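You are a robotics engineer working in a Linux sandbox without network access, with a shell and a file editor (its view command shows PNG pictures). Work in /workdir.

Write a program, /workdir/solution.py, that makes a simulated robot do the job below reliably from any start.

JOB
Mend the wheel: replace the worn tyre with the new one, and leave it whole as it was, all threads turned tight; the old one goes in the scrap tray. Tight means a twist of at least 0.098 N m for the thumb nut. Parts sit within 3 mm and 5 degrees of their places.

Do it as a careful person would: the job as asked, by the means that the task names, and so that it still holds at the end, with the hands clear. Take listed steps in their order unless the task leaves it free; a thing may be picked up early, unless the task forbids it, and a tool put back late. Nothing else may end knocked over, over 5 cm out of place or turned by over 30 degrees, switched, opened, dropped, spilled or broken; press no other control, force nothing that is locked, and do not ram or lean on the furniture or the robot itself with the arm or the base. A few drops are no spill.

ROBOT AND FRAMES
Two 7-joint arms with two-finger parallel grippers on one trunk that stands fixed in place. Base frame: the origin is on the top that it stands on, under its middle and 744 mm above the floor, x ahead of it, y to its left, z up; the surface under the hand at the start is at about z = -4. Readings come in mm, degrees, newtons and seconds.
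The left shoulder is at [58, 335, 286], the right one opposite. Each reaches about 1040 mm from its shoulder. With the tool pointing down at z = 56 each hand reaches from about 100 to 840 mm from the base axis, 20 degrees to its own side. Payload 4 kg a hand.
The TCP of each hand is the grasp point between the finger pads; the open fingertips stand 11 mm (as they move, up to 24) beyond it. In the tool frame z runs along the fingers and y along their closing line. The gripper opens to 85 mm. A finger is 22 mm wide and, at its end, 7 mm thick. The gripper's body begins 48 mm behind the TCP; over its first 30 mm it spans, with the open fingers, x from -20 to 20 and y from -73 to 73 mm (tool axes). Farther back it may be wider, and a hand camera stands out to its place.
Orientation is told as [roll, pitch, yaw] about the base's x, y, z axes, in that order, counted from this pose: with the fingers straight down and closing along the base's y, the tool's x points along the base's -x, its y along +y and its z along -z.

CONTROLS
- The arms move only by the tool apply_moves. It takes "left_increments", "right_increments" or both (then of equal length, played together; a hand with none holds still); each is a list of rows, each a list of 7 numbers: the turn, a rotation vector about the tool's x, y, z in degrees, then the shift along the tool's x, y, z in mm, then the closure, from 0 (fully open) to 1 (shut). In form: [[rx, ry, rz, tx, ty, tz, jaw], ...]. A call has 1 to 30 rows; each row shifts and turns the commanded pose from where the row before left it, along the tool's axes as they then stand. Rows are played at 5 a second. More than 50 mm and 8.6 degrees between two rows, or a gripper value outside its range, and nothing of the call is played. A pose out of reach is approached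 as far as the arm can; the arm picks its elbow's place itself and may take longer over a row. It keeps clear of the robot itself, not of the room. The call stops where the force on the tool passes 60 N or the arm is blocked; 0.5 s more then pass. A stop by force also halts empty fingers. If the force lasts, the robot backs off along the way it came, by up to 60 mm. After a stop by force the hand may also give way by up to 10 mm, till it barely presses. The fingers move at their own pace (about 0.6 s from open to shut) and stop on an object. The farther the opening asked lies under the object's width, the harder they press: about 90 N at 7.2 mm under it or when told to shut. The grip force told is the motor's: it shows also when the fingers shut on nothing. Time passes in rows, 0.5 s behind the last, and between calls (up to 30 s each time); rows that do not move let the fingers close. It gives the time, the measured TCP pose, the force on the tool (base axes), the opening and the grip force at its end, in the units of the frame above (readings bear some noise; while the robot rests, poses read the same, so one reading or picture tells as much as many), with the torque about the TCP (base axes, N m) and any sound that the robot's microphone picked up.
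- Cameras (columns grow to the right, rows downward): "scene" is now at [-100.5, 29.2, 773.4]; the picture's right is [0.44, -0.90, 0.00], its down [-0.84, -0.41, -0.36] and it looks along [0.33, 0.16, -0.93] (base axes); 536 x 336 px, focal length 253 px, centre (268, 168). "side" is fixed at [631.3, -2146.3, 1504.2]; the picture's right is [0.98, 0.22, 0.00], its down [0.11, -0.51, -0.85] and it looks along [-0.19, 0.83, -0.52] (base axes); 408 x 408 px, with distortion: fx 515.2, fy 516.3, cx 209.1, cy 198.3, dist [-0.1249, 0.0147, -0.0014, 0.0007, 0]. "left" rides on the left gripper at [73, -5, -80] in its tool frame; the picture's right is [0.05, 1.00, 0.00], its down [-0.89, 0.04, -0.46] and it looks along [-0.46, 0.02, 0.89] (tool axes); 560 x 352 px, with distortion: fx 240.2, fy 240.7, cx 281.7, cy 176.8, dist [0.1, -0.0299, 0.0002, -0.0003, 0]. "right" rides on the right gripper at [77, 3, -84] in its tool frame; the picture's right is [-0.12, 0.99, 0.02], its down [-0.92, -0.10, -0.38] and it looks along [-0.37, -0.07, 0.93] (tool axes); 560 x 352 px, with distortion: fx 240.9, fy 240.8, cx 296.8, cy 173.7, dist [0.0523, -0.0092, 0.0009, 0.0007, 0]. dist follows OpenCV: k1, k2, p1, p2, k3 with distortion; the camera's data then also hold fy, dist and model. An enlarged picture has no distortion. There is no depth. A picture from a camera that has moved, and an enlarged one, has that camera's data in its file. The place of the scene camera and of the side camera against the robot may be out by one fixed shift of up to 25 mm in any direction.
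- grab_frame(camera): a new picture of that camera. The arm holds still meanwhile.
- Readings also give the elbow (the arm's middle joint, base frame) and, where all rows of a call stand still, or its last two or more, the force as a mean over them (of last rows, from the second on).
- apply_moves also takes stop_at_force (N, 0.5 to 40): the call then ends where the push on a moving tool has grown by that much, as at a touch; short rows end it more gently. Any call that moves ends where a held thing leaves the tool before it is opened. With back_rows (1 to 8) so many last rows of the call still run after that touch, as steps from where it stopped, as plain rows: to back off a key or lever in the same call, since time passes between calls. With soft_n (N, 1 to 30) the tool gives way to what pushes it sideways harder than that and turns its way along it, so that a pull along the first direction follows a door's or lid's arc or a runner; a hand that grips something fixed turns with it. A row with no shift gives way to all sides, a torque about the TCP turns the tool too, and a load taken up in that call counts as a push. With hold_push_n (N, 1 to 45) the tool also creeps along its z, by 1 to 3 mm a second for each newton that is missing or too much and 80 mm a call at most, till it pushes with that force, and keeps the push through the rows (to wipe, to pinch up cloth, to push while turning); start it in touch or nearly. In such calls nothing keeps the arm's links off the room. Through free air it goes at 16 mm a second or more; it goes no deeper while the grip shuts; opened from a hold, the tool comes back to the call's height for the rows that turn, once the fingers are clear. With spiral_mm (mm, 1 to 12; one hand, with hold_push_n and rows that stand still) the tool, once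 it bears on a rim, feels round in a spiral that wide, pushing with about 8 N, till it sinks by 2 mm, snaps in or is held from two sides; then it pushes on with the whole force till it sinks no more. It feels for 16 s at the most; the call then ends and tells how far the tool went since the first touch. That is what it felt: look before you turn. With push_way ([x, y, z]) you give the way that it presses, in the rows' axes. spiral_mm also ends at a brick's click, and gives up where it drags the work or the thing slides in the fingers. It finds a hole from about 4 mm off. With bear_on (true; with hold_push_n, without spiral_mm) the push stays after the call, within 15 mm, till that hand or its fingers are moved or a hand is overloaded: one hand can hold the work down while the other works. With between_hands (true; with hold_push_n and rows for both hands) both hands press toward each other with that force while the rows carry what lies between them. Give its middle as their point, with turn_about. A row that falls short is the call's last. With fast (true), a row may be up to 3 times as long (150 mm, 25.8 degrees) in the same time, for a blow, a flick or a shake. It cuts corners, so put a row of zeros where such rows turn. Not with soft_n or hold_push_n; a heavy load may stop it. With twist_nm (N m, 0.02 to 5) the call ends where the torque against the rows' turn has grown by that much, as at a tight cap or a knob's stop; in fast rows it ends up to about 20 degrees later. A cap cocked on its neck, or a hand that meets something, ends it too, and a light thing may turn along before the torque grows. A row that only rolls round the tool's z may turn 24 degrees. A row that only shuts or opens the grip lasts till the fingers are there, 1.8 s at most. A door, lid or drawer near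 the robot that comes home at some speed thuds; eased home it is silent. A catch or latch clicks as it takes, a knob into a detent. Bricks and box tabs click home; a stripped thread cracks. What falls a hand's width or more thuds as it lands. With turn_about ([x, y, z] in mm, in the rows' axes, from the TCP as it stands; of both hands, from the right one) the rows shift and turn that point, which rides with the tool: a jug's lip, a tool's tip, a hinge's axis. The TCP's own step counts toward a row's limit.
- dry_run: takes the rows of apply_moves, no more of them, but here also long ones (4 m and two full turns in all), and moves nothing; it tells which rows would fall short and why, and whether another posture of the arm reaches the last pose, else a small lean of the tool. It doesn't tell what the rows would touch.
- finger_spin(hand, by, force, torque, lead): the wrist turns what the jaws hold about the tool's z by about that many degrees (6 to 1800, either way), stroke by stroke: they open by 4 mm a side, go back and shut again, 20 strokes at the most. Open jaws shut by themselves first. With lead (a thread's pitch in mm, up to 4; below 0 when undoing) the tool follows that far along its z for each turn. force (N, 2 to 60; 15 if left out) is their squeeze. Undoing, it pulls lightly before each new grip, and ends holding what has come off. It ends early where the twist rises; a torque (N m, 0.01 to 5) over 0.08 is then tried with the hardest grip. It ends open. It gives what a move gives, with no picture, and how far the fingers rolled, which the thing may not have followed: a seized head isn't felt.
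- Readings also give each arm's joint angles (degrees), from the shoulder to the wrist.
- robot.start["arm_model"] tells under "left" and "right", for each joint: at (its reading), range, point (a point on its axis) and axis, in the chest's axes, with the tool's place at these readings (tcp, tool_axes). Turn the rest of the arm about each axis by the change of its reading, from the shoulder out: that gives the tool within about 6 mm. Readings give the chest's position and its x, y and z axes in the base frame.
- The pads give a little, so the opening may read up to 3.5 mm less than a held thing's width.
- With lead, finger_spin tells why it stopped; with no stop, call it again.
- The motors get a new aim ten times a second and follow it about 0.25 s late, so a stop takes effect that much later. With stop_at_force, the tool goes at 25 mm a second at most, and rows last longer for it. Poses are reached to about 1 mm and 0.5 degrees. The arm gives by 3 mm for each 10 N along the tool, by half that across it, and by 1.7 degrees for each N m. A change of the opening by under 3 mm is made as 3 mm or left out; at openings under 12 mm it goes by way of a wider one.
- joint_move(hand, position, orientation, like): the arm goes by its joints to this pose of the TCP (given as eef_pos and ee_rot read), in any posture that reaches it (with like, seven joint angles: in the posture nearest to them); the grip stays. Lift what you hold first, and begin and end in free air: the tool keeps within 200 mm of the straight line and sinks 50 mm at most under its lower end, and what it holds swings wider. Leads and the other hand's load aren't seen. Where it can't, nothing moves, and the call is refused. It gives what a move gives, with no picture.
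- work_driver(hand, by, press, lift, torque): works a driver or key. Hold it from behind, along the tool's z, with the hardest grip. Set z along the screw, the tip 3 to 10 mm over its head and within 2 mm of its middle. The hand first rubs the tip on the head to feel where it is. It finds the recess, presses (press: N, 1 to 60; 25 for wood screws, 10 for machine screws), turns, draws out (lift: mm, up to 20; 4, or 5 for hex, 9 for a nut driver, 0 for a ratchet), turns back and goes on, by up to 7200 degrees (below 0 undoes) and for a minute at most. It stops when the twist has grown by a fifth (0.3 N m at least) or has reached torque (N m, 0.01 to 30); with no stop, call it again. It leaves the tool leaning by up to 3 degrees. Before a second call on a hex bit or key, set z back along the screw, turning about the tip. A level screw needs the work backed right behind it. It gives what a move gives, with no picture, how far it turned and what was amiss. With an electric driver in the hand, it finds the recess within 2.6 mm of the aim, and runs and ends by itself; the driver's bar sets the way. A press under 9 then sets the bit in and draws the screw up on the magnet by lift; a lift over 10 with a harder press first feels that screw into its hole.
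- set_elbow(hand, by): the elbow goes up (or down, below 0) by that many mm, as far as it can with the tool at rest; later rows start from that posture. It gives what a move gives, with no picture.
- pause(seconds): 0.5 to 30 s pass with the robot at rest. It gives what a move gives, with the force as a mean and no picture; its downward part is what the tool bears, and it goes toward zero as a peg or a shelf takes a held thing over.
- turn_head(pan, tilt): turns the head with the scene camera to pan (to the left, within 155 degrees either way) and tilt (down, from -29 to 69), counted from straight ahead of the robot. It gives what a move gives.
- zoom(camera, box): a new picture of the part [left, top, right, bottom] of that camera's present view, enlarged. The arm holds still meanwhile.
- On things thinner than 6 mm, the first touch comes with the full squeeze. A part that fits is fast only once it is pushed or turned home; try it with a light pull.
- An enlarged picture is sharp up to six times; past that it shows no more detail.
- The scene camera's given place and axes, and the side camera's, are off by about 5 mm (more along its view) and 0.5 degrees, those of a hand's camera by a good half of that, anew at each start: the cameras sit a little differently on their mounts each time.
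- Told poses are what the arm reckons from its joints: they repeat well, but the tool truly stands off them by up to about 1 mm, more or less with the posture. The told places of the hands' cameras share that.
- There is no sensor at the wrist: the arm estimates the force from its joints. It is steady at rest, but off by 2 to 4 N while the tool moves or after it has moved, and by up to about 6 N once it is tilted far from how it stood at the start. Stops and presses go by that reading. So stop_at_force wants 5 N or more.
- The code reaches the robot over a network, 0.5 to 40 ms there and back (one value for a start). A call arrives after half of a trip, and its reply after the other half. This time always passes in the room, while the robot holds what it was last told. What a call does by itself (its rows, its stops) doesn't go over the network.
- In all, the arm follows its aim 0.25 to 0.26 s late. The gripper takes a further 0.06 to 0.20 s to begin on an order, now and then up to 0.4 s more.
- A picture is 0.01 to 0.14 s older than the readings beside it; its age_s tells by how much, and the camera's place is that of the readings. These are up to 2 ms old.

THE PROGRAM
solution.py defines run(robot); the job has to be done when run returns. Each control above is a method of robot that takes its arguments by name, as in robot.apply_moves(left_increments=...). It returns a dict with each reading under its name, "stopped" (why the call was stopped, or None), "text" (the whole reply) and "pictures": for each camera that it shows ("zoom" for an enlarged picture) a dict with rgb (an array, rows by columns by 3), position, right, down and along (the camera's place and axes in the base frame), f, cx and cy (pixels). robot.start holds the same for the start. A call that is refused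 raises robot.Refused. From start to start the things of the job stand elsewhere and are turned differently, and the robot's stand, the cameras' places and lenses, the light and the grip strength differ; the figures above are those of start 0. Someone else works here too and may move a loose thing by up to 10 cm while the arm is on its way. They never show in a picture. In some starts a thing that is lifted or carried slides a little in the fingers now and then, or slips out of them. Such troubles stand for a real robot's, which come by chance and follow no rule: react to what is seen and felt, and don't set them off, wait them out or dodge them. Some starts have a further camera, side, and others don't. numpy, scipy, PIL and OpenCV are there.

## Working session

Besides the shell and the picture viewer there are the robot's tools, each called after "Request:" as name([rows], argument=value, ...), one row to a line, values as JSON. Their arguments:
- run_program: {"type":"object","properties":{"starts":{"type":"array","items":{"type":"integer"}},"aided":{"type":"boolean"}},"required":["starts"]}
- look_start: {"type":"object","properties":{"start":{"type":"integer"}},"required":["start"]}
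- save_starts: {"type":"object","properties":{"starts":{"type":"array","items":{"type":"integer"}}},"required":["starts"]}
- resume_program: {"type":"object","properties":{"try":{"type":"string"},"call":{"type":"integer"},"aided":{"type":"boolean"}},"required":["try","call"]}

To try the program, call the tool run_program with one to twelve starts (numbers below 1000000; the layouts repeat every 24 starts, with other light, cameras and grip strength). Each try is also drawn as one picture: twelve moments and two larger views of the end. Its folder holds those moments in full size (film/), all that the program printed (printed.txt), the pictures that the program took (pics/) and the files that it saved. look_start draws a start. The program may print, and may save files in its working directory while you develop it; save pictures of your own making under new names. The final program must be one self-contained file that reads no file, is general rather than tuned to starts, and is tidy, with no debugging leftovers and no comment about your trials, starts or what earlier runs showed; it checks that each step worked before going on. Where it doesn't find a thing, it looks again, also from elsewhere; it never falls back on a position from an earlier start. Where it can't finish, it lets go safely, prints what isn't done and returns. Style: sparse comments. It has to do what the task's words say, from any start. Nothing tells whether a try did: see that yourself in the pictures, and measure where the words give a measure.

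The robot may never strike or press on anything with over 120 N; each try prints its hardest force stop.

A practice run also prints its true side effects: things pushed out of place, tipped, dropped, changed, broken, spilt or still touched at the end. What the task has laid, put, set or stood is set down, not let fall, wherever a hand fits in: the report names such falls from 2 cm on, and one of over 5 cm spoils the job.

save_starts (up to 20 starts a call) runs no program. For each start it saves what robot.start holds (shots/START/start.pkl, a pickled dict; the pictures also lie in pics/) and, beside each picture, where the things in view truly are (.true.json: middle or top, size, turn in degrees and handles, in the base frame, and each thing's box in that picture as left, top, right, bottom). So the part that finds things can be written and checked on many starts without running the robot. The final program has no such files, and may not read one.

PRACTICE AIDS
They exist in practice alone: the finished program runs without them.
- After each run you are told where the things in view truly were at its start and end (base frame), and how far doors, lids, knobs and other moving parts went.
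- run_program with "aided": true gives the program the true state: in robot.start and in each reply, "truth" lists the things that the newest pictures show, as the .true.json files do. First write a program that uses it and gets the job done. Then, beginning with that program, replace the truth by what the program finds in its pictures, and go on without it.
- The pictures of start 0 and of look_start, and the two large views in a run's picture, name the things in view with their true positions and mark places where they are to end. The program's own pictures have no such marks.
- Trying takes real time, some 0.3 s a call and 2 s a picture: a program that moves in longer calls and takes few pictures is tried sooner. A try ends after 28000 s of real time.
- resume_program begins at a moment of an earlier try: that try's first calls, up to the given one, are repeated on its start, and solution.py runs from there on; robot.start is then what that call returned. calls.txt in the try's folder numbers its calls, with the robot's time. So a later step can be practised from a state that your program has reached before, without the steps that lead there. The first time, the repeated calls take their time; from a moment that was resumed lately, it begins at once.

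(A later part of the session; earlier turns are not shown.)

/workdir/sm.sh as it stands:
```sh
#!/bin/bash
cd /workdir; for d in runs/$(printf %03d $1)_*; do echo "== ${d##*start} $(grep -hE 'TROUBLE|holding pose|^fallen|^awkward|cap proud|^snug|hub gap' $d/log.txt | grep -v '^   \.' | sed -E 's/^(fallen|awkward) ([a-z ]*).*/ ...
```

Request:
run_program(starts=[3003,3009,3013,3014,3015,3016,3017,3018,3019,3020,3021,3022], aided=true)

```text
start 3003: the program ran to its end; ended at 1062 s after 522 calls; force stops 0; side effects: none; picture: runs/055_start3003/film.png
truly, at the start (base frame, mm): new tyre middle [161.0, -18.0, 11.0], turned -60.0 degrees; outer rim middle [118.0, 191.0, 60.0], turned 94.0 degrees; reflector ring middle [118.0, 191.0, 65.0], turned 94.0 degrees; thumb nut middle [118.0, 191.0, 97.0], turned -176.0 degrees; axle cap middle [118.0, 191.0, 109.0], turned 94.0 degrees; worn tyre middle [118.0, 191.0, 44.0], turned 94.0 degrees; scrap tray top [111.0, 574.0, 3.0], turned 89.0 degrees
truly, at the end (base frame, mm): inner rim middle [118.0, 191.0, 35.0], turned 94.0 degrees; new tyre middle [118.0, 191.0, 44.0], turned -60.0 degrees; outer rim middle [118.0, 191.0, 60.0], turned 94.0 degrees; reflector ring middle [118.0, 191.0, 65.0], turned 94.0 degrees; flanged bush middle [118.0, 191.0, 75.0], turned 94.0 degrees; axle spacer middle [118.0, 191.0, 86.0], turned 93.0 degrees; thumb nut middle [118.0, 191.0, 96.0], turned -71.0 degrees; axle cap middle [118.0, 191.0, 109.0], turned 92.0 degrees; worn tyre middle [107.0, 578.0, 15.0], turned 108.0 degrees; scrap tray top [111.0, 574.0, 3.0], turned 89.0 degrees; scrap tray middle [111.0, 574.0, 11.0], turned 89.0 degrees
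The wheel is mended and the worn tyre is in the scrap tray.

start 3009: the program ran to its end; ended at 1048 s after 476 calls; force stops 0; side effects: none; picture: runs/055_start3009/film.png
truly, at the start (base frame, mm): new tyre middle [168.0, 28.0, 6.0], turned -125.0 degrees; outer rim middle [88.0, -185.0, 54.0], turned -94.0 degrees; reflector ring middle [88.0, -185.0, 60.0], turned -94.0 degrees; thumb nut middle [88.0, -185.0, 90.0], turned -94.0 degrees; axle cap middle [88.0, -185.0, 103.0], turned -94.0 degrees; worn tyre middle [88.0, -185.0, 38.0], turned -94.0 degrees; scrap tray top [22.0, -562.0, -3.0], turned -119.0 degrees; wheel leaflet middle [407.0, -152.0, 121.0], turned -81.0 degrees; oil can middle [375.0, -771.0, 90.0], turned -136.0 degrees
truly, at the end (base frame, mm): new tyre middle [87.0, -186.0, 38.0], turned -66.0 degrees; outer rim middle [87.0, -185.0, 54.0], turned -94.0 degrees; reflector ring middle [88.0, -185.0, 60.0], turned -94.0 degrees; flanged bush middle [87.0, -185.0, 69.0], turned -94.0 degrees; axle spacer middle [87.0, -185.0, 80.0], turned -94.0 degrees; thumb nut middle [88.0, -185.0, 90.0], turned -68.0 degrees; axle cap middle [88.0, -185.0, 103.0], turned -95.0 degrees; worn tyre middle [21.0, -566.0, 10.0], turned -161.0 degrees; scrap tray top [22.0, -562.0, -3.0], turned -119.0 degrees; oil can middle [375.0, -771.0, 90.0], turned -136.0 degrees; scrap tray middle [22.0, -562.0, 5.0], turned -119.0 degrees
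The wheel is mended and the worn tyre is in the scrap tray.

start 3013: the program ran to its end; ended at 998 s after 471 calls; force stops 0; side effects: none; picture: runs/055_start3013/film.png
truly, at the start (base frame, mm): new tyre middle [149.0, 158.0, 12.0], turned 23.0 degrees; outer rim middle [171.0, -48.0, 60.0], turned -83.0 degrees; reflector ring middle [171.0, -48.0, 65.0], turned -83.0 degrees; thumb nut middle [171.0, -48.0, 96.0], turned -83.0 degrees; worn tyre middle [171.0, -48.0, 44.0], turned -83.0 degrees; scrap tray top [269.0, -346.0, 3.0], turned -29.0 degrees; wheel leaflet middle [509.0, 59.0, 143.0], turned -80.0 degrees; oil can middle [577.0, -487.0, 98.0], turned -78.0 degrees; scrap tray middle [269.0, -346.0, 11.0], turned -29.0 degrees
truly, at the end (base frame, mm): new tyre middle [171.0, -47.0, 44.0], turned 23.0 degrees; outer rim middle [171.0, -47.0, 60.0], turned -84.0 degrees; reflector ring middle [171.0, -47.0, 65.0], turned -84.0 degrees; flanged bush middle [171.0, -47.0, 75.0], turned -84.0 degrees; axle spacer middle [171.0, -48.0, 86.0], turned -83.0 degrees; thumb nut middle [171.0, -48.0, 96.0], turned -144.0 degrees; axle cap middle [171.0, -48.0, 109.0], turned -83.0 degrees; worn tyre middle [259.0, -344.0, 15.0], turned -15.0 degrees; scrap tray top [269.0, -345.0, 3.0], turned -29.0 degrees; oil can middle [577.0, -487.0, 98.0], turned -78.0 degrees; scrap tray middle [269.0, -345.0, 11.0], turned -29.0 degrees
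The wheel is mended and the worn tyre is in the scrap tray.

start 3014: the program ran to its end; ended at 1037 s after 478 calls; force stops 0; side effects: none; picture: runs/055_start3014/film.png
truly, at the start (base frame, mm): new tyre middle [65.0, 489.0, 5.0], turned -110.0 degrees; outer rim middle [142.0, 95.0, 55.0], turned 89.0 degrees; reflector ring middle [142.0, 95.0, 61.0], turned 89.0 degrees; thumb nut middle [142.0, 95.0, 93.0], turned 89.0 degrees; axle cap middle [142.0, 95.0, 106.0], turned 89.0 degrees; worn tyre middle [142.0, 95.0, 38.0], turned 89.0 degrees; scrap tray top [237.0, -110.0, -4.0], turned 81.0 degrees; scrap tray middle [237.0, -110.0, 4.0], turned 81.0 degrees
truly, at the end (base frame, mm): new tyre middle [141.0, 96.0, 38.0], turned 167.0 degrees; outer rim middle [142.0, 95.0, 55.0], turned 89.0 degrees; reflector ring middle [142.0, 95.0, 61.0], turned 89.0 degrees; flanged bush middle [142.0, 95.0, 71.0], turned 89.0 degrees; axle spacer middle [142.0, 96.0, 82.0], turned 88.0 degrees; thumb nut middle [142.0, 95.0, 93.0], turned 90.0 degrees; axle cap middle [142.0, 95.0, 106.0], turned 89.0 degrees; worn tyre middle [240.0, -114.0, 9.0], turned 89.0 degrees; scrap tray top [237.0, -110.0, -4.0], turned 81.0 degrees; oil can middle [-257.0, 607.0, 84.0], turned 82.0 degrees
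The wheel is mended and the worn tyre is in the scrap tray.

start 3015: the program ran to its end; ended at 1014 s after 487 calls; force stops 0; side effects: none; picture: runs/055_start3015/film.png
truly, at the start (base frame, mm): new tyre middle [245.0, -182.0, 11.0], turned 2.0 degrees; outer rim middle [199.0, 221.0, 59.0], turned -96.0 degrees; reflector ring middle [199.0, 221.0, 64.0], turned -96.0 degrees; flanged bush middle [199.0, 221.0, 73.0], turned -96.0 degrees; thumb nut middle [199.0, 221.0, 94.0], turned -96.0 degrees; axle cap middle [199.0, 221.0, 107.0], turned -96.0 degrees; worn tyre middle [199.0, 221.0, 43.0], turned -96.0 degrees; wheel leaflet middle [450.0, 188.0, 136.0], turned -107.0 degrees; scrap tray middle [212.0, 572.0, 11.0], turned -122.0 degrees
truly, at the end (base frame, mm): new tyre middle [198.0, 221.0, 43.0], turned 3.0 degrees; outer rim middle [199.0, 221.0, 59.0], turned -96.0 degrees; reflector ring middle [199.0, 221.0, 64.0], turned -96.0 degrees; flanged bush middle [199.0, 221.0, 73.0], turned -96.0 degrees; axle spacer middle [198.0, 221.0, 85.0], turned -103.0 degrees; thumb nut middle [199.0, 221.0, 94.0], turned 145.0 degrees; axle cap middle [199.0, 221.0, 107.0], turned -97.0 degrees; worn tyre middle [209.0, 574.0, 15.0], turned -97.0 degrees; oil can middle [498.0, -351.0, 86.0], turned -88.0 degrees; scrap tray middle [212.0, 572.0, 11.0], turned -122.0 degrees
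The wheel is mended and the worn tyre is in the scrap tray.

start 3016: the program ran to its end; ended at 1107 s after 506 calls; force stops 0; side effects: none; picture: runs/055_start3016/film.png
truly, at the start (base frame, mm): new tyre middle [212.0, 512.0, 4.0], turned -152.0 degrees; outer rim middle [195.0, 205.0, 53.0], turned -96.0 degrees; reflector ring middle [195.0, 205.0, 58.0], turned -96.0 degrees; thumb nut middle [195.0, 205.0, 89.0], turned -96.0 degrees; axle cap middle [195.0, 205.0, 102.0], turned -96.0 degrees; worn tyre middle [195.0, 205.0, 36.0], turned -96.0 degrees; scrap tray top [177.0, -16.0, -5.0], turned -107.0 degrees; wheel leaflet middle [472.0, 142.0, 122.0], turned -89.0 degrees; scrap tray middle [177.0, -16.0, 4.0], turned -107.0 degrees
truly, at the end (base frame, mm): inner rim middle [195.0, 205.0, 27.0], turned -96.0 degrees; new tyre middle [195.0, 205.0, 36.0], turned -161.0 degrees; outer rim middle [195.0, 205.0, 53.0], turned -96.0 degrees; reflector ring middle [195.0, 205.0, 58.0], turned -96.0 degrees; flanged bush middle [195.0, 205.0, 68.0], turned -96.0 degrees; axle spacer middle [195.0, 205.0, 79.0], turned -91.0 degrees; thumb nut middle [195.0, 205.0, 89.0], turned 6.0 degrees; axle cap middle [195.0, 205.0, 102.0], turned -96.0 degrees; worn tyre middle [174.0, -14.0, 8.0], turned -97.0 degrees; scrap tray top [177.0, -16.0, -5.0], turned -107.0 degrees; oil can middle [554.0, -376.0, 78.0], turned -68.0 degrees
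The wheel is mended and the worn tyre is in the scrap tray.

start 3017: the program ran to its end; ended at 1097 s after 504 calls; force stops 0; side effects: none; picture: runs/055_start3017/film.png
truly, at the start (base frame, mm): new tyre middle [167.0, 109.0, 11.0], turned 79.0 degrees; outer rim middle [66.0, -181.0, 62.0], turned -95.0 degrees; reflector ring middle [66.0, -181.0, 68.0], turned -95.0 degrees; thumb nut middle [66.0, -181.0, 100.0], turned 70.0 degrees; axle cap middle [66.0, -181.0, 113.0], turned -95.0 degrees; worn tyre middle [66.0, -181.0, 45.0], turned -95.0 degrees; scrap tray top [108.0, -566.0, 2.0], turned -137.0 degrees; wheel leaflet middle [406.0, -225.0, 136.0], turned -87.0 degrees; oil can middle [432.0, -680.0, 94.0], turned -80.0 degrees
truly, at the end (base frame, mm): new tyre middle [65.0, -182.0, 45.0], turned 153.0 degrees; outer rim middle [66.0, -181.0, 62.0], turned -95.0 degrees; reflector ring middle [66.0, -181.0, 68.0], turned -95.0 degrees; flanged bush middle [66.0, -181.0, 77.0], turned -95.0 degrees; axle spacer middle [65.0, -182.0, 89.0], turned -98.0 degrees; thumb nut middle [66.0, -181.0, 100.0], turned -121.0 degrees; axle cap middle [66.0, -181.0, 113.0], turned -89.0 degrees; worn tyre middle [98.0, -575.0, 15.0], turned -160.0 degrees; scrap tray top [108.0, -566.0, 2.0], turned -137.0 degrees; oil can middle [432.0, -680.0, 94.0], turned -80.0 degrees; scrap tray middle [108.0, -566.0, 11.0], turned -137.0 degrees
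The wheel is mended and the worn tyre is in the scrap tray.

start 3018: the program ran to its end; ended at 1109 s after 515 calls; force stops 0; side effects: none; picture: runs/055_start3018/film.png
truly, at the start (base frame, mm): new tyre middle [147.0, 502.0, 10.0], turned -75.0 degrees; outer rim middle [154.0, 189.0, 59.0], turned -85.0 degrees; reflector ring middle [154.0, 189.0, 64.0], turned -85.0 degrees; thumb nut middle [154.0, 189.0, 95.0], turned -85.0 degrees; axle cap middle [154.0, 189.0, 108.0], turned -85.0 degrees; worn tyre middle [154.0, 189.0, 42.0], turned -85.0 degrees; scrap tray top [263.0, -192.0, 1.0], turned -73.0 degrees; wheel leaflet middle [476.0, 243.0, 128.0], turned -75.0 degrees; scrap tray middle [263.0, -192.0, 9.0], turned -73.0 degrees
truly, at the end (base frame, mm): inner rim middle [154.0, 190.0, 33.0], turned -84.0 degrees; new tyre middle [154.0, 190.0, 42.0], turned -144.0 degrees; outer rim middle [154.0, 190.0, 59.0], turned -86.0 degrees; reflector ring middle [154.0, 190.0, 64.0], turned -86.0 degrees; flanged bush middle [154.0, 190.0, 73.0], turned -86.0 degrees; axle spacer middle [154.0, 190.0, 85.0], turned -60.0 degrees; thumb nut middle [154.0, 189.0, 95.0], turned -146.0 degrees; axle cap middle [154.0, 189.0, 108.0], turned -85.0 degrees; worn tyre middle [260.0, -193.0, 13.0], turned -52.0 degrees; scrap tray top [264.0, -193.0, 1.0], turned -73.0 degrees; oil can middle [578.0, -256.0, 85.0], turned -82.0 degrees; scrap tray middle [264.0, -193.0, 9.0], turned -73.0 degrees
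The wheel is mended and the worn tyre is in the scrap tray.

start 3019: the program ran to its end; ended at 1127 s after 543 calls; force stops 0; side effects: none; picture: runs/055_start3019/film.png
truly, at the start (base frame, mm): new tyre middle [190.0, 508.0, 6.0], turned 86.0 degrees; outer rim middle [144.0, 159.0, 56.0], turned -87.0 degrees; reflector ring middle [144.0, 159.0, 61.0], turned -87.0 degrees; thumb nut middle [144.0, 159.0, 93.0], turned -87.0 degrees; axle cap middle [144.0, 159.0, 106.0], turned -87.0 degrees; worn tyre middle [144.0, 159.0, 39.0], turned -87.0 degrees; scrap tray top [268.0, -119.0, -3.0], turned -40.0 degrees; scrap tray middle [268.0, -119.0, 6.0], turned -40.0 degrees; wheel leaflet middle [466.0, 300.0, 121.0], turned -92.0 degrees; oil can middle [492.0, -300.0, 82.0], turned -125.0 degrees
truly, at the end (base frame, mm): inner rim middle [144.0, 159.0, 30.0], turned -87.0 degrees; new tyre middle [143.0, 159.0, 39.0], turned 29.0 degrees; outer rim middle [144.0, 159.0, 56.0], turned -87.0 degrees; reflector ring middle [144.0, 159.0, 61.0], turned -87.0 degrees; flanged bush middle [144.0, 159.0, 71.0], turned -87.0 degrees; axle spacer middle [144.0, 159.0, 83.0], turned -87.0 degrees; thumb nut middle [144.0, 159.0, 93.0], turned 106.0 degrees; axle cap middle [144.0, 159.0, 106.0], turned -87.0 degrees; worn tyre middle [265.0, -120.0, 10.0], turned -72.0 degrees; scrap tray top [268.0, -119.0, -3.0], turned -40.0 degrees; oil can middle [492.0, -300.0, 82.0], turned -125.0 degrees
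The wheel is mended and the worn tyre is in the scrap tray.

start 3020: the program ran to its end; ended at 1046 s after 487 calls; force stops 0; side effects: none; picture: runs/055_start3020/film.png
truly, at the start (base frame, mm): new tyre middle [157.0, -474.0, 4.0], turned -177.0 degrees; outer rim middle [177.0, -202.0, 53.0], turned -90.0 degrees; reflector ring middle [177.0, -202.0, 58.0], turned -90.0 degrees; flanged bush middle [177.0, -202.0, 68.0], turned -90.0 degrees; thumb nut middle [177.0, -202.0, 89.0], turned -90.0 degrees; axle cap middle [177.0, -202.0, 102.0], turned -90.0 degrees; worn tyre middle [177.0, -202.0, 36.0], turned -90.0 degrees; scrap tray top [194.0, 104.0, -4.0], turned -62.0 degrees; wheel leaflet middle [518.0, -163.0, 134.0], turned -84.0 degrees; oil can middle [530.0, -691.0, 79.0], turned -91.0 degrees
truly, at the end (base frame, mm): new tyre middle [177.0, -203.0, 36.0], turned -178.0 degrees; outer rim middle [177.0, -202.0, 53.0], turned -90.0 degrees; reflector ring middle [178.0, -202.0, 58.0], turned -90.0 degrees; flanged bush middle [177.0, -202.0, 68.0], turned -90.0 degrees; axle spacer middle [177.0, -202.0, 79.0], turned -89.0 degrees; thumb nut middle [177.0, -202.0, 89.0], turned 141.0 degrees; axle cap middle [177.0, -202.0, 102.0], turned -91.0 degrees; worn tyre middle [191.0, 104.0, 8.0], turned -135.0 degrees; scrap tray top [194.0, 104.0, -4.0], turned -62.0 degrees; oil can middle [530.0, -691.0, 79.0], turned -91.0 degrees
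The wheel is mended and the worn tyre is in the scrap tray.

start 3021: the program ran to its end; ended at 1012 s after 473 calls; force stops 0; side effects: none; picture: runs/055_start3021/film.png
truly, at the start (base frame, mm): new tyre middle [216.0, -14.0, 8.0], turned -138.0 degrees; outer rim middle [147.0, -189.0, 58.0], turned -95.0 degrees; reflector ring middle [147.0, -189.0, 63.0], turned -95.0 degrees; flanged bush middle [147.0, -189.0, 73.0], turned -95.0 degrees; thumb nut middle [147.0, -189.0, 96.0], turned 70.0 degrees; axle cap middle [147.0, -189.0, 108.0], turned -95.0 degrees; worn tyre middle [147.0, -189.0, 41.0], turned -95.0 degrees; wheel leaflet middle [494.0, -272.0, 129.0], turned -92.0 degrees; oil can middle [443.0, -710.0, 93.0], turned -123.0 degrees; scrap tray middle [192.0, -557.0, 7.0], turned -151.0 degrees
truly, at the end (base frame, mm): new tyre middle [147.0, -189.0, 41.0], turned -138.0 degrees; outer rim middle [147.0, -188.0, 58.0], turned -95.0 degrees; reflector ring middle [147.0, -188.0, 63.0], turned -95.0 degrees; flanged bush middle [147.0, -188.0, 73.0], turned -95.0 degrees; axle spacer middle [148.0, -189.0, 85.0], turned -96.0 degrees; thumb nut middle [147.0, -189.0, 95.0], turned -87.0 degrees; axle cap middle [147.0, -189.0, 108.0], turned -95.0 degrees; worn tyre middle [192.0, -555.0, 12.0], turned -114.0 degrees; scrap tray top [192.0, -557.0, -1.0], turned -151.0 degrees; oil can middle [443.0, -710.0, 93.0], turned -123.0 degrees; scrap tray middle [192.0, -557.0, 7.0], turned -151.0 degrees
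The wheel is mended and the worn tyre is in the scrap tray.

start 3022: the program ran to its end; ended at 1053 s after 491 calls; force stops 0; side effects: none; picture: runs/055_start3022/film.png
truly, at the start (base frame, mm): new tyre middle [85.0, -515.0, 10.0], turned 98.0 degrees; outer rim middle [121.0, -156.0, 60.0], turned -96.0 degrees; reflector ring middle [121.0, -156.0, 65.0], turned -96.0 degrees; thumb nut middle [121.0, -156.0, 97.0], turned 108.0 degrees; axle cap middle [121.0, -156.0, 110.0], turned -96.0 degrees; worn tyre middle [121.0, -156.0, 43.0], turned -96.0 degrees; scrap tray top [216.0, 103.0, 2.0], turned -149.0 degrees; oil can middle [408.0, -703.0, 98.0], turned -153.0 degrees; wheel leaflet middle [411.0, -275.0, 133.0], turned -93.0 degrees
truly, at the end (base frame, mm): new tyre middle [121.0, -156.0, 43.0], turned 173.0 degrees; outer rim middle [121.0, -155.0, 60.0], turned -96.0 degrees; reflector ring middle [121.0, -155.0, 65.0], turned -96.0 degrees; flanged bush middle [121.0, -155.0, 75.0], turned -96.0 degrees; axle spacer middle [121.0, -156.0, 86.0], turned -96.0 degrees; thumb nut middle [121.0, -156.0, 96.0], turned 6.0 degrees; axle cap middle [121.0, -156.0, 109.0], turned -97.0 degrees; worn tyre middle [213.0, 103.0, 14.0], turned -89.0 degrees; scrap tray top [216.0, 103.0, 2.0], turned -149.0 degrees; oil can middle [408.0, -703.0, 98.0], turned -153.0 degrees
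The wheel is mended and the worn tyre is in the scrap tray.
```

```bash
cd /workdir && ./sm.sh 55 2>&1 | head -80; cat build.sh; wc -l src/*
```

```text
== 3003 !axle cap does not come off;gap 1.07;snug True 2.4 -69.0 43.2;cap proud 0.06 snap; 63.1 71.12 63.72  pop snap 
== 3009 gap 1.04;snug True 2.4 -66.0 38.9;cap proud -0.22 snap; 63.1 69.52 62.69  pop snap 
== 3013 gap 1.06;snug True 1.6 -143.0 40.5;cap proud 0.06 snap; 63.1 69.94 63.31  pop snap 
== 3014 gap 1.57;snug True 11.4 91.0 41.3;cap proud -0.23 snap; 63.1 69.46 62.51  pop snap 
== 3015 gap 1.14;fallen;snug True 0.1 145.0 54.9;cap proud -0.03 snap; 63.1 69.59 62.47  pop snap 
== 3016 gap 1.02;snug True 1.1 7.0 40.3;cap proud -0.01 snap; 63.1 71.46 62.97  pop snap 
== 3017 gap 0.88;snug True 1.0 -120.0 40.6;cap proud -0.05 snap; 63.1 68.05 62.28  pop snap 
== 3018 !axle cap does not come off;gap 1.04;snug True -0.0 -146.0 37.0;cap proud 0.16 snap; 63.1 71.96 63.67  pop snap 
== 3019 gap 0.91;!thumb nut is no longer where it was;awkward;snug True 0.2 106.0 60.2;cap proud -0.19 snap; 63.1 71.64 63.14  pop snap 
== 3020 gap 0.97;snug True 4.2 144.0 38.3;cap proud -0.16 snap; 63.1 71.83 63.51  pop snap 
== 3021 gap 1.06;snug True 0.1 -87.0 43.9;cap proud -0.11 snap; 63.1 68.3 62.39  pop snap 
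== 3022 gap 1.04;snug True 0.2 6.0 47.3;cap proud -0.04 snap; 63.1 69.85 62.24  pop snap 
#!/bin/bash
# ./build.sh [extra.py]  -> dev build ; ./build.sh final -> stripped build
cd /workdir
if [ "$1" = final ]; then cat src/*.py | grep -v '# dev$' > solution.py; else cat src/*.py $1 > solution.py; fi
python3 -c "import ast;ast.parse(open('solution.py').read())"
    75 src/10_base.py
    73 src/15_dev.py
    52 src/20_view.py
   196 src/30_shapes.py
   255 src/35_finding.py
   214 src/40_bodies.py
   212 src/50_arm.py
   331 src/60_scene.py
   707 src/70_repair.py
  2115 total
```

```bash
cd /workdir && ./build.sh final && wc solution.py && sed -n 1,520p solution.py
```

```text
  2008  12650 106107 solution.py
"""Replaces the worn tyre of a rollator wheel.

The cap, nut, spacer and outer rim (with its bush and reflector) are laid on the bench, the
tyres are swapped, and the parts go back on in reverse order. Units: mm, degrees, newtons.
"""
from contextlib import suppress

import cv2
import numpy as np
from scipy import ndimage, sparse
from scipy.optimize import least_squares
from scipy.sparse.csgraph import dijkstra
from scipy.spatial.transform import Rotation

UP = np.array([0.0, 0.0, 1.0])
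TOOL_DOWN = np.diag([-1.0, 1.0, -1.0])


class Stuck(Exception):
    """A step that can't be carried out."""


class Missed(Stuck):
    """A step that failed this time and may be tried again."""


class Lost(Missed):
    """The held thing has left the fingers."""


def turn(vector):
    return Rotation.from_rotvec(vector, degrees=True).as_matrix()


def turn_between(a, b):
    return Rotation.from_matrix(a.T @ b).as_rotvec(degrees=True)


def pointing_down(yaw, lean=0.0):
    """Tool axes for a yaw about the vertical and a lean about the closing line."""
    return turn(np.multiply.outer(yaw, UP)) @ TOOL_DOWN @ turn(np.multiply.outer(lean, [0, 1, 0]))


def yaw_of(axes):
    return np.degrees(np.arctan2(-axes[0, 1], axes[1, 1]))


def wrap(angle):
    return (angle + 180) % 360 - 180


def heading(angle):
    a = np.radians(angle)
    return np.stack([np.cos(a), np.sin(a), np.zeros_like(a)], -1)


def bearing(vector):
    return np.degrees(np.arctan2(vector[..., 1], vector[..., 0]))


def length(vector):
    return np.sqrt(np.sum(np.square(vector), -1))


def at_height(point, z):
    return np.array([point[0], point[1], z], float)


def ramp(values, low, high):
    return np.clip((values - low) / (high - low), 0, 1)


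def fingertip(opening):
    """How far the fingertips stand beyond the TCP."""
    return np.sqrt(57.15 ** 2 - (opening / 2 - 5.5) ** 2) - 32.8


class View:
    """A picture with its camera; a hand's picture also knows where the fingers are."""

    def __init__(self, picture):
        self.rgb = np.asarray(picture["rgb"], np.float32)
        self.eye = np.array(picture["position"], float)
        self.axes = np.column_stack([picture[k] for k in ("right", "down", "along")])
        self.focal = np.array([picture["f"], picture.get("fy", picture["f"])])
        self.middle = np.array([picture["cx"], picture["cy"]]) - 0.5
        self.dist = picture.get("dist")
        self.size = np.array(self.rgb.shape[1::-1])
        self.open = np.ones(self.rgb.shape[:2], np.uint8)
        self.tcp = self.tool = None
        self.blurred = {}

    def project(self, points):
        local = (points - self.eye) @ self.axes
        flat = local[..., :2] / np.maximum(local[..., 2:], 1e-3)
        if self.dist is not None:
            k1, k2, p1, p2, k3 = self.dist
            x, y = np.clip(flat[..., 0], -2, 2), np.clip(flat[..., 1], -2, 2)
            r2 = np.minimum(x * x + y * y, 2.2)
            skew = np.stack([2 * p1 * x * y + p2 * (r2 + 2 * x * x),
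                             p1 * (r2 + 2 * y * y) + 2 * p2 * x * y], -1)
            flat = flat * (1 + r2 * (k1 + r2 * (k2 + r2 * k3)))[..., None] + skew
        return np.clip(flat * self.focal + self.middle, -9000, 9000)

    def shows(self, pixels):
        return self.sample(pixels, self.open.astype(np.float32), cv2.BORDER_CONSTANT) > 0.99

    def sample(self, pixels, image=None, border=cv2.BORDER_REPLICATE):
        image = self.rgb if image is None else image
        flat = np.asarray(pixels, np.float32).reshape(-1, 2)
        padded = np.resize(flat, (len(flat) // 512 + 1, 512, 2))
        values = cv2.remap(image, padded, None, cv2.INTER_LINEAR, borderMode=border)
        return values.reshape(-1, *image.shape[2:])[:len(flat)].reshape(pixels.shape[:-1] + image.shape[2:])

    def tones(self, blur):
        if blur not in self.blurred:
            self.blurred[blur] = np.log(cv2.GaussianBlur(self.rgb, (0, 0), blur) + 60)
        return self.blurred[blur]

    def hide(self, corners):
        """Marks the outline of a convex body as blocked."""
        corners = corners[(corners - self.eye) @ self.axes[:, 2] > 10]
        if len(corners) > 2:
            cv2.fillConvexPoly(self.open, cv2.convexHull(self.project(corners).astype(np.int32)), 0)

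    def pixel_size(self, point):
        return max((point - self.eye) @ self.axes[:, 2], 1.0) / self.focal[0]


# Per kind: edge circles (radius, height) and solids (inner radius, outer radius, foot, top).
PROFILES = {
    "cap": ([(10, 0), (10, 11.7), (7, 14.8), (4.3, 0)], [(0, 10, 0, 11.7), (0, 7, 11.7, 14.8)]),
    "nut": ([(17.1, 0.8), (16.2, 10.8), (4.3, 10.7)], [(4.3, 17, 0, 10), (4.3, 16.2, 10, 10.8)]),
    "spacer": ([(13, 0.3), (13, 7.9), (4.3, 7.8)], [(4.3, 13, 0, 7.9)]),
    "rim": ([(56.7, 15), (17.7, 38.8), (4.5, 38.8)], [(0, 56.7, 0, 15), (0, 26, 15, 27), (4.5, 17.7, 27, 38.8)]),
    "tyre": ([(73.6, 24.4), (50.3, 25.6)], [(50.3, 75.8, 5, 20), (50.3, 73.6, 0, 24.4), (50.3, 70, 0, 25.6)]),
    "wheel": ([(56.7, 30), (10, 86.2), (7, 89.3)],
              [(0, 56.7, 0, 30), (0, 26.5, 30, 42), (0, 18.5, 42, 76), (0, 10, 76, 86.2), (0, 7, 86.2, 89.3)]),
}
# The evenly coloured ring that each shows from above: inner radius, outer radius, height.
FACES = {"cap": (0, 10, 8), "nut": (6, 17, 8), "spacer": (6, 13, 6), "rim": (30, 56, 15),
         "tyre": (52, 73, 24), "wheel": (30, 56, 30)}
# Heights over the face of the inner rim that bears the tyre.
SEATS = {"tyre": 0.0, "rim": 15.0, "spacer": 54.0, "nut": 62.7, "cap": 74.4}
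BENCH, HUB_TOP, THREAD_START, AXLE_TIP, CAP_TOP = -33.7, 10.7, 69.8, 82.0, 89.3
TRAY_HALF, TRAY_HEIGHT, TRAY_FLOOR = 99.3, 25.0, 4.0
USUAL_SCALE = 0.96


class Shape:
    """The edges and the bulk of a thing, about the middle of its foot."""

    def __init__(self, kind, scale, dots=None):
        self.kind, self.scale = kind, scale
        points, tangents = [], []
        if kind == "tray":
            self.solids = np.zeros((0, 4))
            self.radius, self.height = TRAY_HALF * scale * 1.36, TRAY_HEIGHT * scale
            self.face = np.array([0, TRAY_HALF, TRAY_HEIGHT / 2]) * scale
            for side in np.arange(4) * 90.0:
                along = heading(side + 90)
                for offset in np.linspace(-80, 80, 24):
                    points.append([heading(side) * TRAY_HALF + along * offset + UP * (TRAY_HEIGHT - 1)])
                    tangents.append([along])
        else:
            rings, solids = PROFILES[kind]
            self.solids = np.array(solids, float) * scale
            self.radius, self.height = self.solids[:, 1].max(), self.solids[:, 3].max()
            self.face = np.array(FACES[kind]) * scale
            circles = [(UP * z, r, int(20 + 10 * np.sqrt(r))) for r, z in rings]
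            if dots is not None:
                circles += [(heading(dots + 60.0 * k) * 38.96 + UP * rings[0][1], 7.47, 20) for k in range(6)]
            for centre, r, count in circles:
                angles = np.arange(count) * 360.0 / count
                points.append(centre + r * heading(angles))
                tangents.append(heading(angles + 90))
        self.points, self.tangents = np.vstack(points) * scale, np.vstack(tangents)
        self.small = self.radius < 30

    def hull(self):
        ring = heading(np.arange(0.0, 360, 45 if self.small else 15))
        return np.vstack([r * ring + z * UP for _, r, *ends in self.solids for z in ends])

    def edges(self, eye):
        """The edge points and tangents that an eye (in the thing's frame) sees past the thing itself."""
        rays = eye - self.points
        rays /= length(rays)[:, None]
        steps = np.geomspace(0.5, 2.5 * max(self.radius, self.height), 40)
        spots = self.points[:, None] + rays[:, None] * steps[:, None]
        r, z = length(spots[..., :2]), spots[..., 2]
        seen = np.ones(len(rays), bool)
        for inner, outer, foot, top in self.solids:
            seen &= ~((r > inner + 0.2) & (r < outer - 0.2) & (z > foot) & (z < top - 0.1)).any(1)
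        flanks = self.flanks(eye, int(22 * ramp(length(eye[:2]) / length(eye), 0.75, 0.95)))
        return np.vstack([self.points[seen], flanks]), np.vstack([self.tangents[seen], 0 * flanks + UP])

    def flanks(self, eyes, count):
        """Points on the two lines along which a small part's side turns away from each eye."""
        heights = np.linspace(1.5, self.solids[0, 3] - 1.5, count) if self.small else np.zeros(0)
        angles = bearing(eyes)[..., None] + np.repeat([90, -90], len(heights))
        return self.radius * heading(angles) + np.tile(heights, 2)[:, None] * UP


class Pose:
    """Where a thing is; support is the share of its visible edges that a picture bears out."""

    def __init__(self, at, axes=None, support=0.0):
        self.at = np.array(at, float)
        self.axes = np.eye(3) if axes is None else axes
        self.support = support

    def moved(self, step):
        return Pose(self.at + step[:3], turn(step[3:]) @ self.axes)

    def place(self, points):
        return points @ self.axes.T + self.at

    def within(self, at, axes):
        return Pose(axes.T @ (self.at - at), axes.T @ self.axes, self.support)

    def carried_by(self, at, axes):
        return Pose(at + axes @ self.at, axes @ self.axes, self.support)

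    def tilt(self):
        return np.degrees(np.arccos(np.clip(self.axes[2, 2], -1, 1)))


def surroundings(shape, pose, margin):
    ring = (shape.radius + margin) * heading(np.arange(0.0, 360, 30))
    return pose.place(np.vstack([ring - margin / 2 * UP, ring + min(shape.height, 27) * UP, [(shape.height + margin) * UP]]))


def outline(view, shape, pose):
    """The visible edge points (thing's frame), with their pixels and normals."""
    points, tangents = shape.edges(pose.axes.T @ (view.eye - pose.at))
    pixels = view.project(pose.place(points))
    along = view.project(pose.place(points + 0.1 * tangents)) - pixels
    normals = along[:, ::-1] * [1, -1] / (length(along)[:, None] + 1e-9)
    shown = view.shows(pixels)
    return points[shown], pixels[shown], normals[shown], len(points)


def nearest_edges(view, pixels, normals, reach):
    """Offsets along the normals to the best nearby edge, and whether there is one."""
    offsets = np.arange(-reach - 1, reach + 1.1, 0.5)
    tones = view.sample(pixels[:, None] + offsets[:, None] * normals[:, None], view.tones(0.9))
    slope = length(tones[:, 2:] - tones[:, :-2])
    peak = (slope[:, 1:-1] >= slope[:, :-2]) & (slope[:, 1:-1] >= slope[:, 2:])
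    merit = peak * np.sqrt(slope[:, 1:-1]) * np.exp(-0.5 * (offsets[2:-2] / reach) ** 2)
    rows, k = np.arange(len(pixels)), merit.argmax(1) + 1
    a, b, c = slope[rows, k - 1], slope[rows, k], slope[rows, k + 1]
    found = peak[rows, k - 1] & (b > 0.022)
    return offsets[k + 1] + 0.25 * np.clip((a - c) / (a - 2 * b + c - 1e-9), -1, 1), found


def refine(view, shape, pose, freedom, reaches=(5, 3, 2, 1.5)):
    """Fits the pose to the picture's edges; the rows of freedom are the likely ways to be off."""
    state = np.zeros(len(freedom))
    for reach in reaches:
        points, pixels, normals, _ = outline(view, shape, pose.moved(state @ freedom))
        if len(points) < 12:
            return Pose(pose.at, pose.axes)
        offsets, found = nearest_edges(view, pixels, normals, reach)
        slopes = np.column_stack([
            np.sum((view.project(pose.moved(state @ freedom + 0.01 * row).place(points)) - pixels) * normals, 1)
            for row in freedom]) / 0.01
        step = np.zeros(len(freedom))
        for spread in (reach, reach / 2, reach / 3, reach / 4):
            weights = found / (1 + ((offsets - slopes @ step) / spread) ** 2) ** 2
            step = np.linalg.solve(slopes.T @ (slopes * weights[:, None]) + 2 * np.eye(len(step)),
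                                   slopes.T @ (weights * offsets) - 2 * state)
        state = state + step
    pose = pose.moved(state @ freedom)
    points, pixels, normals, total = outline(view, shape, pose)
    if len(points) >= 12:
        offsets, found = nearest_edges(view, pixels, normals, 3)
        close = abs(offsets) < max(1.0, 0.3 / view.pixel_size(pose.at))
        pose.support = np.sum(found & close) / max(len(points), 0.45 * total)
    return pose


def fit(view, shape, pose, freedom, tries=1500):
    """Searches the poses that freedom allows, and refines the most promising ones."""
    points, pixels, normals, _ = outline(view, shape, pose)
    if len(points) < 12:
        return Pose(pose.at, pose.axes)
    steps = np.random.default_rng(0).normal(size=(tries, len(freedom))) @ freedom
    steps *= np.linspace(0, 1, tries)[:, None] ** 0.5
    spots = np.einsum("nij,kj->nki", turn(steps[:, 3:]), points @ pose.axes.T) + pose.at + steps[:, None, :3]
    pixels, tones = view.project(spots), view.tones(1.5)

    def change(way):
        return length(view.sample(pixels + 2 * way, tones) - view.sample(pixels - 2 * way, tones))

    merit = np.tanh(np.maximum(change(normals) - 1.5 * change(normals[:, ::-1] * [1, -1]), 0) / 0.15).mean(1)
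    starts = steps[[0, *np.argsort(-merit)[:5]]]
    return max((refine(view, shape, pose.moved(step), freedom) for step in starts), key=lambda p: p.support)


def sight(view, shape, pose, freedom, tries=1500):
    """A fit that keeps to the given height if it nearly can, as a picture tells distance least well."""
    ray = (pose.at - view.eye) / length(pose.at - view.eye)
    seen = fit(view, shape, pose, np.vstack([freedom, [*(2 * ray), 0, 0, 0]]), tries)
    seen.at = seen.at - ray * np.clip((seen.at[2] - pose.at[2]) / ray[2], -4.5, 4.5)
    return seen


def freedoms(x, y, z, about_x=0.0, about_y=0.0, about_z=0.0, axes=np.eye(3), lever=np.zeros(3)):
    """Shifts along the axes and turns about them; lever leads from the pivot to the thing."""
    rows = np.diag([x, y, z, about_x, about_y, about_z]).astype(float) @ np.kron(np.eye(2), axes.T)
    rows[:, :3] += np.cross(np.radians(rows[:, 3:]), lever)
    return rows[length(rows) > 0]


def dot_phase(view, pose, shape):
    """The bearing of the rim's six dots."""
    angles = np.arange(0.0, 360, 2)
    face = PROFILES[shape.kind][0][0][1]
    pixels = view.project(pose.place((38.96 * heading(angles) + UP * face) * shape.scale))
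    facing = abs(wrap(angles - bearing(pose.axes.T @ (view.eye - pose.at)))) < 120
    keep = view.shows(pixels) & facing
    light = view.sample(pixels)[:, 1]
    return np.degrees(np.angle(np.sum((keep * (np.median(light) - light)) * np.exp(6j * np.radians(angles))))) / 6


def grid(centre, reach, step):
    line = np.arange(-round(reach / step), round(reach / step) + 1) * step
    return centre + np.stack(np.broadcast_arrays(line[:, None], line, 0.0), -1)


def colours(view, points):
    """Lightness, warmth and redness at the points, and whether the picture shows them."""
    pixels = view.project(points)
    red, green, blue = np.moveaxis(np.log(np.exp(view.sample(pixels, view.tones(0.9))) - 48), -1, 0)
    steep = view.eye[2] - points[..., 2] > 0.45 * length(view.eye - points)
    return np.stack([green, red - blue, red - green], -1), view.shows(pixels) & steep


def paints(view, points):
    """How grey and how red the points look against the bench's wood, and whether they are shown."""
    colour, shown = colours(view, points)
    _, warmth, redness = np.moveaxis(colour - view.wood, -1, 0)
    red = ramp(redness - 0.3 * np.maximum(warmth, 0), 0.08, 0.2)
    return ramp(-warmth / view.wood_warmth, 0.25, 0.6) * (1 - red), red, shown


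def share(values, shown, mask, least=0.4):
    """The mean of the values under a mask that slides over them."""
    mask = mask.astype(np.float32) / mask.sum()
    total, seen = (cv2.filter2D(np.float32(v), -1, mask, borderType=cv2.BORDER_CONSTANT) for v in (values * shown, shown))
    return total / np.maximum(seen, least)


def peaks(score, least, spread, count):
    """The middles of a map's highest summits."""
    summits, total = ndimage.label((score > ndimage.maximum_filter(score, int(spread)) - 0.005) & (score > least), np.ones((3, 3)))
    cells = np.round(ndimage.center_of_mass(summits > 0, summits, range(1, total + 1))).astype(int)
    return sorted(map(tuple, cells), key=lambda cell: -score[cell])[:count]


def find_wheel(view):
    """The whole wheel: a white disc between a dark tyre and an orange middle."""
    points = grid(55 * UP, 900, 4)
    colour, shown = colours(view, points)
    blue = colour @ [1, -1, 1]
    r = length(grid(0, 76, 4))
    middle, disc, tyre = (share(blue, shown, (r >= a) & (r < b), 0.01) for a, b in ((0, 22), (30, 52), (58, 70)))
    score = (disc - np.maximum(middle, tyre)) * (share(1, shown, r < 70, 1) > 0.7)
    shape, poses = Shape("wheel", USUAL_SCALE), []
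    for cell in peaks(score, 0.12, 25, 3):
        poses.append(fit(view, shape, Pose(points[cell] - 29 * UP), freedoms(3, 3, 0), 200))
        poses[-1].support *= score[cell]
    return max(poses, key=lambda pose: pose.support, default=None)


def patches(view, shape, near, reach):
    """Places near a point with the thing's colour and size, each with its likeness and the share in view."""
    step = max(shape.radius / 16, reach / 500)
    points = grid(near + shape.face[2] * UP, reach + 2 * shape.radius, step)
    grey, red, shown = paints(view, points)
    paint = red if shape.kind in ("cap", "tray") else grey
    r = length(grid(0, 1.9 * shape.radius, step))
    inner, outer, _ = shape.face
    margin = 0.12 * shape.radius + 5
    around = (r > shape.radius + margin) & (r < shape.radius + 2 * margin) | (r < inner - 20)
    score = share(paint, shown, (r >= inner) & (r < outer)) - 0.8 * share(paint, shown, around, 0.01)
    seen = share(1, shown, r < shape.radius, 1)
    return [(at_height(points[cell], near[2]), score[cell], seen[cell]) for cell in peaks(score, 0.3, 1.5 * shape.radius / step, 4)]


def find(view, shape, near, reach):
    """The poses at which a picture shows such a thing lying level with a given point."""
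    slack, poses = 2 + 0.07 * shape.radius, []
    ways = freedoms(slack, slack, 1.5, about_z=12 * (shape.kind == "tray"))
    for at, likeness, seen in patches(view, shape, near, reach):
        pose = max((fit(view, shape, Pose(at, turn(yaw * UP)), ways, 500)
                    for yaw in ((0, 30, 60) if shape.kind == "tray" else (0,))), key=lambda pose: pose.support)
        if pose.support > 0.55:
            poses.append(Pose(pose.at, pose.axes, (pose.support + likeness) / 2 * (0.7 + 0.3 * seen)))
    return poses


def edge_maps(view, spread):
    """For eight directions in the picture, the strength of nearby edges that run that way."""
    dy, dx = np.gradient(view.tones(1.5), axis=(0, 1))
    doubled = -np.sum((dx + 1j * dy) ** 2, -1)
    strength = np.tanh(np.sqrt(abs(doubled)) / 0.03)
    maps = [np.float32(strength * ramp(np.cos(np.angle(doubled) - k * np.pi / 4), 0.4, 0.9)) for k in range(8)]
    return np.array([cv2.blur(cv2.dilate(m, np.ones((spread, spread))), (spread, spread)) - 0.5 * cv2.blur(np.float32(strength), (21, 21))
                     for m in maps])


def find_fallen(view, shape, near, reach, ground):
    """Poses at any tilt for a thing near a point, best first; ground gives the height of what bears it."""
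    rng, slack = np.random.default_rng(0), 1.5 + 0.05 * shape.radius
    maps = np.where(view.open, edge_maps(view, 3 if shape.small else 7), 0.15)
    maps = np.pad(maps, ((0, 0), (1, 1), (1, 1)))
    some = slice(None, None, len(shape.points) // 36)
    tilts = {"cap": (0, 0, 90, 90, 90, 90, 180), "tyre": (0,), "rim": (0,)}.get(shape.kind, (0, 0, 90))

    def scatter(centre, spread):
        angles = rng.choice(tilts, 4000) + rng.choice((0, 8, 22), 4000) * rng.normal(size=4000)
        axes = turn(heading(rng.uniform(0, 360, 4000)) * angles[:, None]).transpose(0, 2, 1)
        at = at_height(centre, 0) + heading(rng.uniform(0, 360, (4000, 1))) * spread * rng.random((4000, 1, 1)) ** 0.7
        hull = at + shape.hull() @ axes
        at[:, 0, 2] = (ground(hull) - hull[..., 2]).max(1)
        flanks = shape.flanks(np.sum((view.eye - at) * axes, -1), 8) @ axes
        pixels = view.project(at + np.hstack([shape.points[some] @ axes, flanks]))
        ways = bearing(view.project(at + np.hstack([(shape.points + shape.tangents)[some] @ axes, flanks + axes[:, 2:]])) - pixels)
        x, y = np.moveaxis(np.clip(pixels + 1.5, 0, view.size + 1).astype(int), -1, 0)
        return zip(maps[np.round(ways / 22.5).astype(int) % 8, y, x].mean(1), at[:, 0], axes.transpose(0, 2, 1))

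    def best_in(areas):
        starts = []
        for _, at, axes in sorted((entry for area in areas for entry in scatter(*area)), key=lambda entry: -entry[0])[:1500]:
            if len(starts) < 20 and all(length(at - pose.at) > 4 * slack or axes[:, 2] @ pose.axes[:, 2] < 0.9 for pose in starts):
                starts.append(Pose(at, axes))
        return ranked(fit(view, shape, pose, freedoms(slack, slack, slack, 7, 7, axes=pose.axes), 500) for pose in starts)

    def ranked(poses):
        return sorted((pose for pose in poses if pose.support > 0.5), key=lambda pose: -pose.support)

    poses = best_in([(near, reach)] * 20 + [(at, 8 + 0.3 * shape.radius) for at, _, _ in patches(view, shape, near, 1.5 * reach)])
    return ranked(poses + best_in([(pose.place(shape.height / 2 * UP), 12) for pose in poses[:5]] * 2))


def lodge(view, shape, pose, ground):
    """Fits a fallen thing so that it rests on the ground, and level unless the picture says otherwise."""
    if pose.tilt() > 90 and shape.kind not in ("cap", "rim"):
        pose = Pose(pose.place(shape.height * UP), pose.axes * [1, -1, -1])
    level = turn(np.degrees(np.cross(pose.axes[:, 2], UP)) * np.sign(pose.axes[2, 2])) @ pose.axes
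    fits = [fit(view, shape, pose, freedoms(2, 2, 2, 5, 5, axes=pose.axes))]
    if abs(pose.axes[2, 2]) > 0.9:
        fits.append(fit(view, shape, Pose(pose.at, level), freedoms(2, 2, 2)))
        fits[1].support += 0.08
    seen = max(fits, key=lambda pose: pose.support)
    hull, ray = seen.place(shape.hull()), seen.at - view.eye
    lift = (ground(hull) - hull[:, 2]).max()
    if abs(lift) < 10:
        seen.at = seen.at + ray * lift / ray[2]
    else:
        seen.support -= 0.1
    return seen


class Bench:
    """The bench top as a map: its edges, its bare wood, and what else stands on it."""

    STEP = 6.0

    def __init__(self, view, wheel):
        self.middle = wheel
        self.lay_out(wheel[2] + BENCH * USUAL_SCALE)
        self.inside = self.bare = abs(length(self.cells - wheel) - 150) < 50
        self.warmth = 1.0
        self.tint(view)
        white, shown = colours(view, wheel + 29 * UP + 49 * heading(np.arange(0.0, 360, 5)))
        self.warmth = max(view.wood[1] - np.percentile(white[shown, 1], 30), 0.25)
        self.normals = self.offsets = None

    def lay_out(self, z):
        self.z, self.cells = z, grid(at_height(self.middle, z), 1000, self.STEP)

    def tint(self, view):
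        """Notes the wood's colour in a picture, as each has a cast of its own."""
        colour, shown = colours(view, self.cells[self.bare])
        if shown.sum() < 30:
            colour, shown = colours(view, self.cells[self.inside])
        colour = colour[shown] if shown.any() else colour
        colour = colour[::len(colour) // 400 + 1]
        alike = length(colour[:, None, 1:] - colour[:, 1:]) < 0.07
        wooden = (colour[:, 1] > 0.28) & (colour[:, 2] < 0.85 * colour[:, 1])
        view.wood = np.median(colour[alike[np.argmax(alike.sum(1) * (0.2 + wooden))]], 0)
        view.wood_warmth = self.warmth
        return view

    def woods(self, view):
        grey, red, shown = paints(view, self.cells)
        return (np.maximum(grey, red) < 0.5) & shown, shown

    def borders(self, view):
        """Where the wood ends in a picture: places, outward bearings and weights."""
        colour, shown = colours(view, self.cells)
        smooth = cv2.GaussianBlur((colour - view.wood) * [1, 2, 4], (0, 0), 1.3)
        wood = ramp(np.hypot(smooth[..., 1] / self.warmth, 3 * (smooth[..., 2] - 0.9 * smooth[..., 1])), 0.75, 0.35)
        dx, dy = np.gradient(smooth, axis=(0, 1))
        cells = np.argwhere((length(np.hypot(dx, dy)) > 0.015) & ndimage.binary_erosion(shown, iterations=3))
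        ways = np.degrees(np.angle(np.sum((dx + 1j * dy)[tuple(cells.T)] ** 2, -1))) / 2
        cells, ways = np.vstack([cells, cells]), np.hstack([ways, ways + 180])
        hop = np.round(2.6 * heading(ways)[:, :2]).astype(int)
        before, beyond = tuple((cells - hop).T), tuple((cells + hop).T)
        weights = wood[before] * (1 - 0.5 * wood[beyond]) * ramp(length(smooth[before] - smooth[beyond]), 0.06, 0.2)
        return np.column_stack([self.cells[tuple(cells.T)] - self.middle, ways, weights])[weights > 0]

    def trace(self, views):
        """Finds the rectangle that the innermost straight borders of the wood form."""
        borders = np.vstack([self.borders(view) for view in views])
        offsets = np.arange(0, 1000, self.STEP)
        feet = np.array([*SHOULDERS.values(), np.zeros(3)]) - self.middle
```

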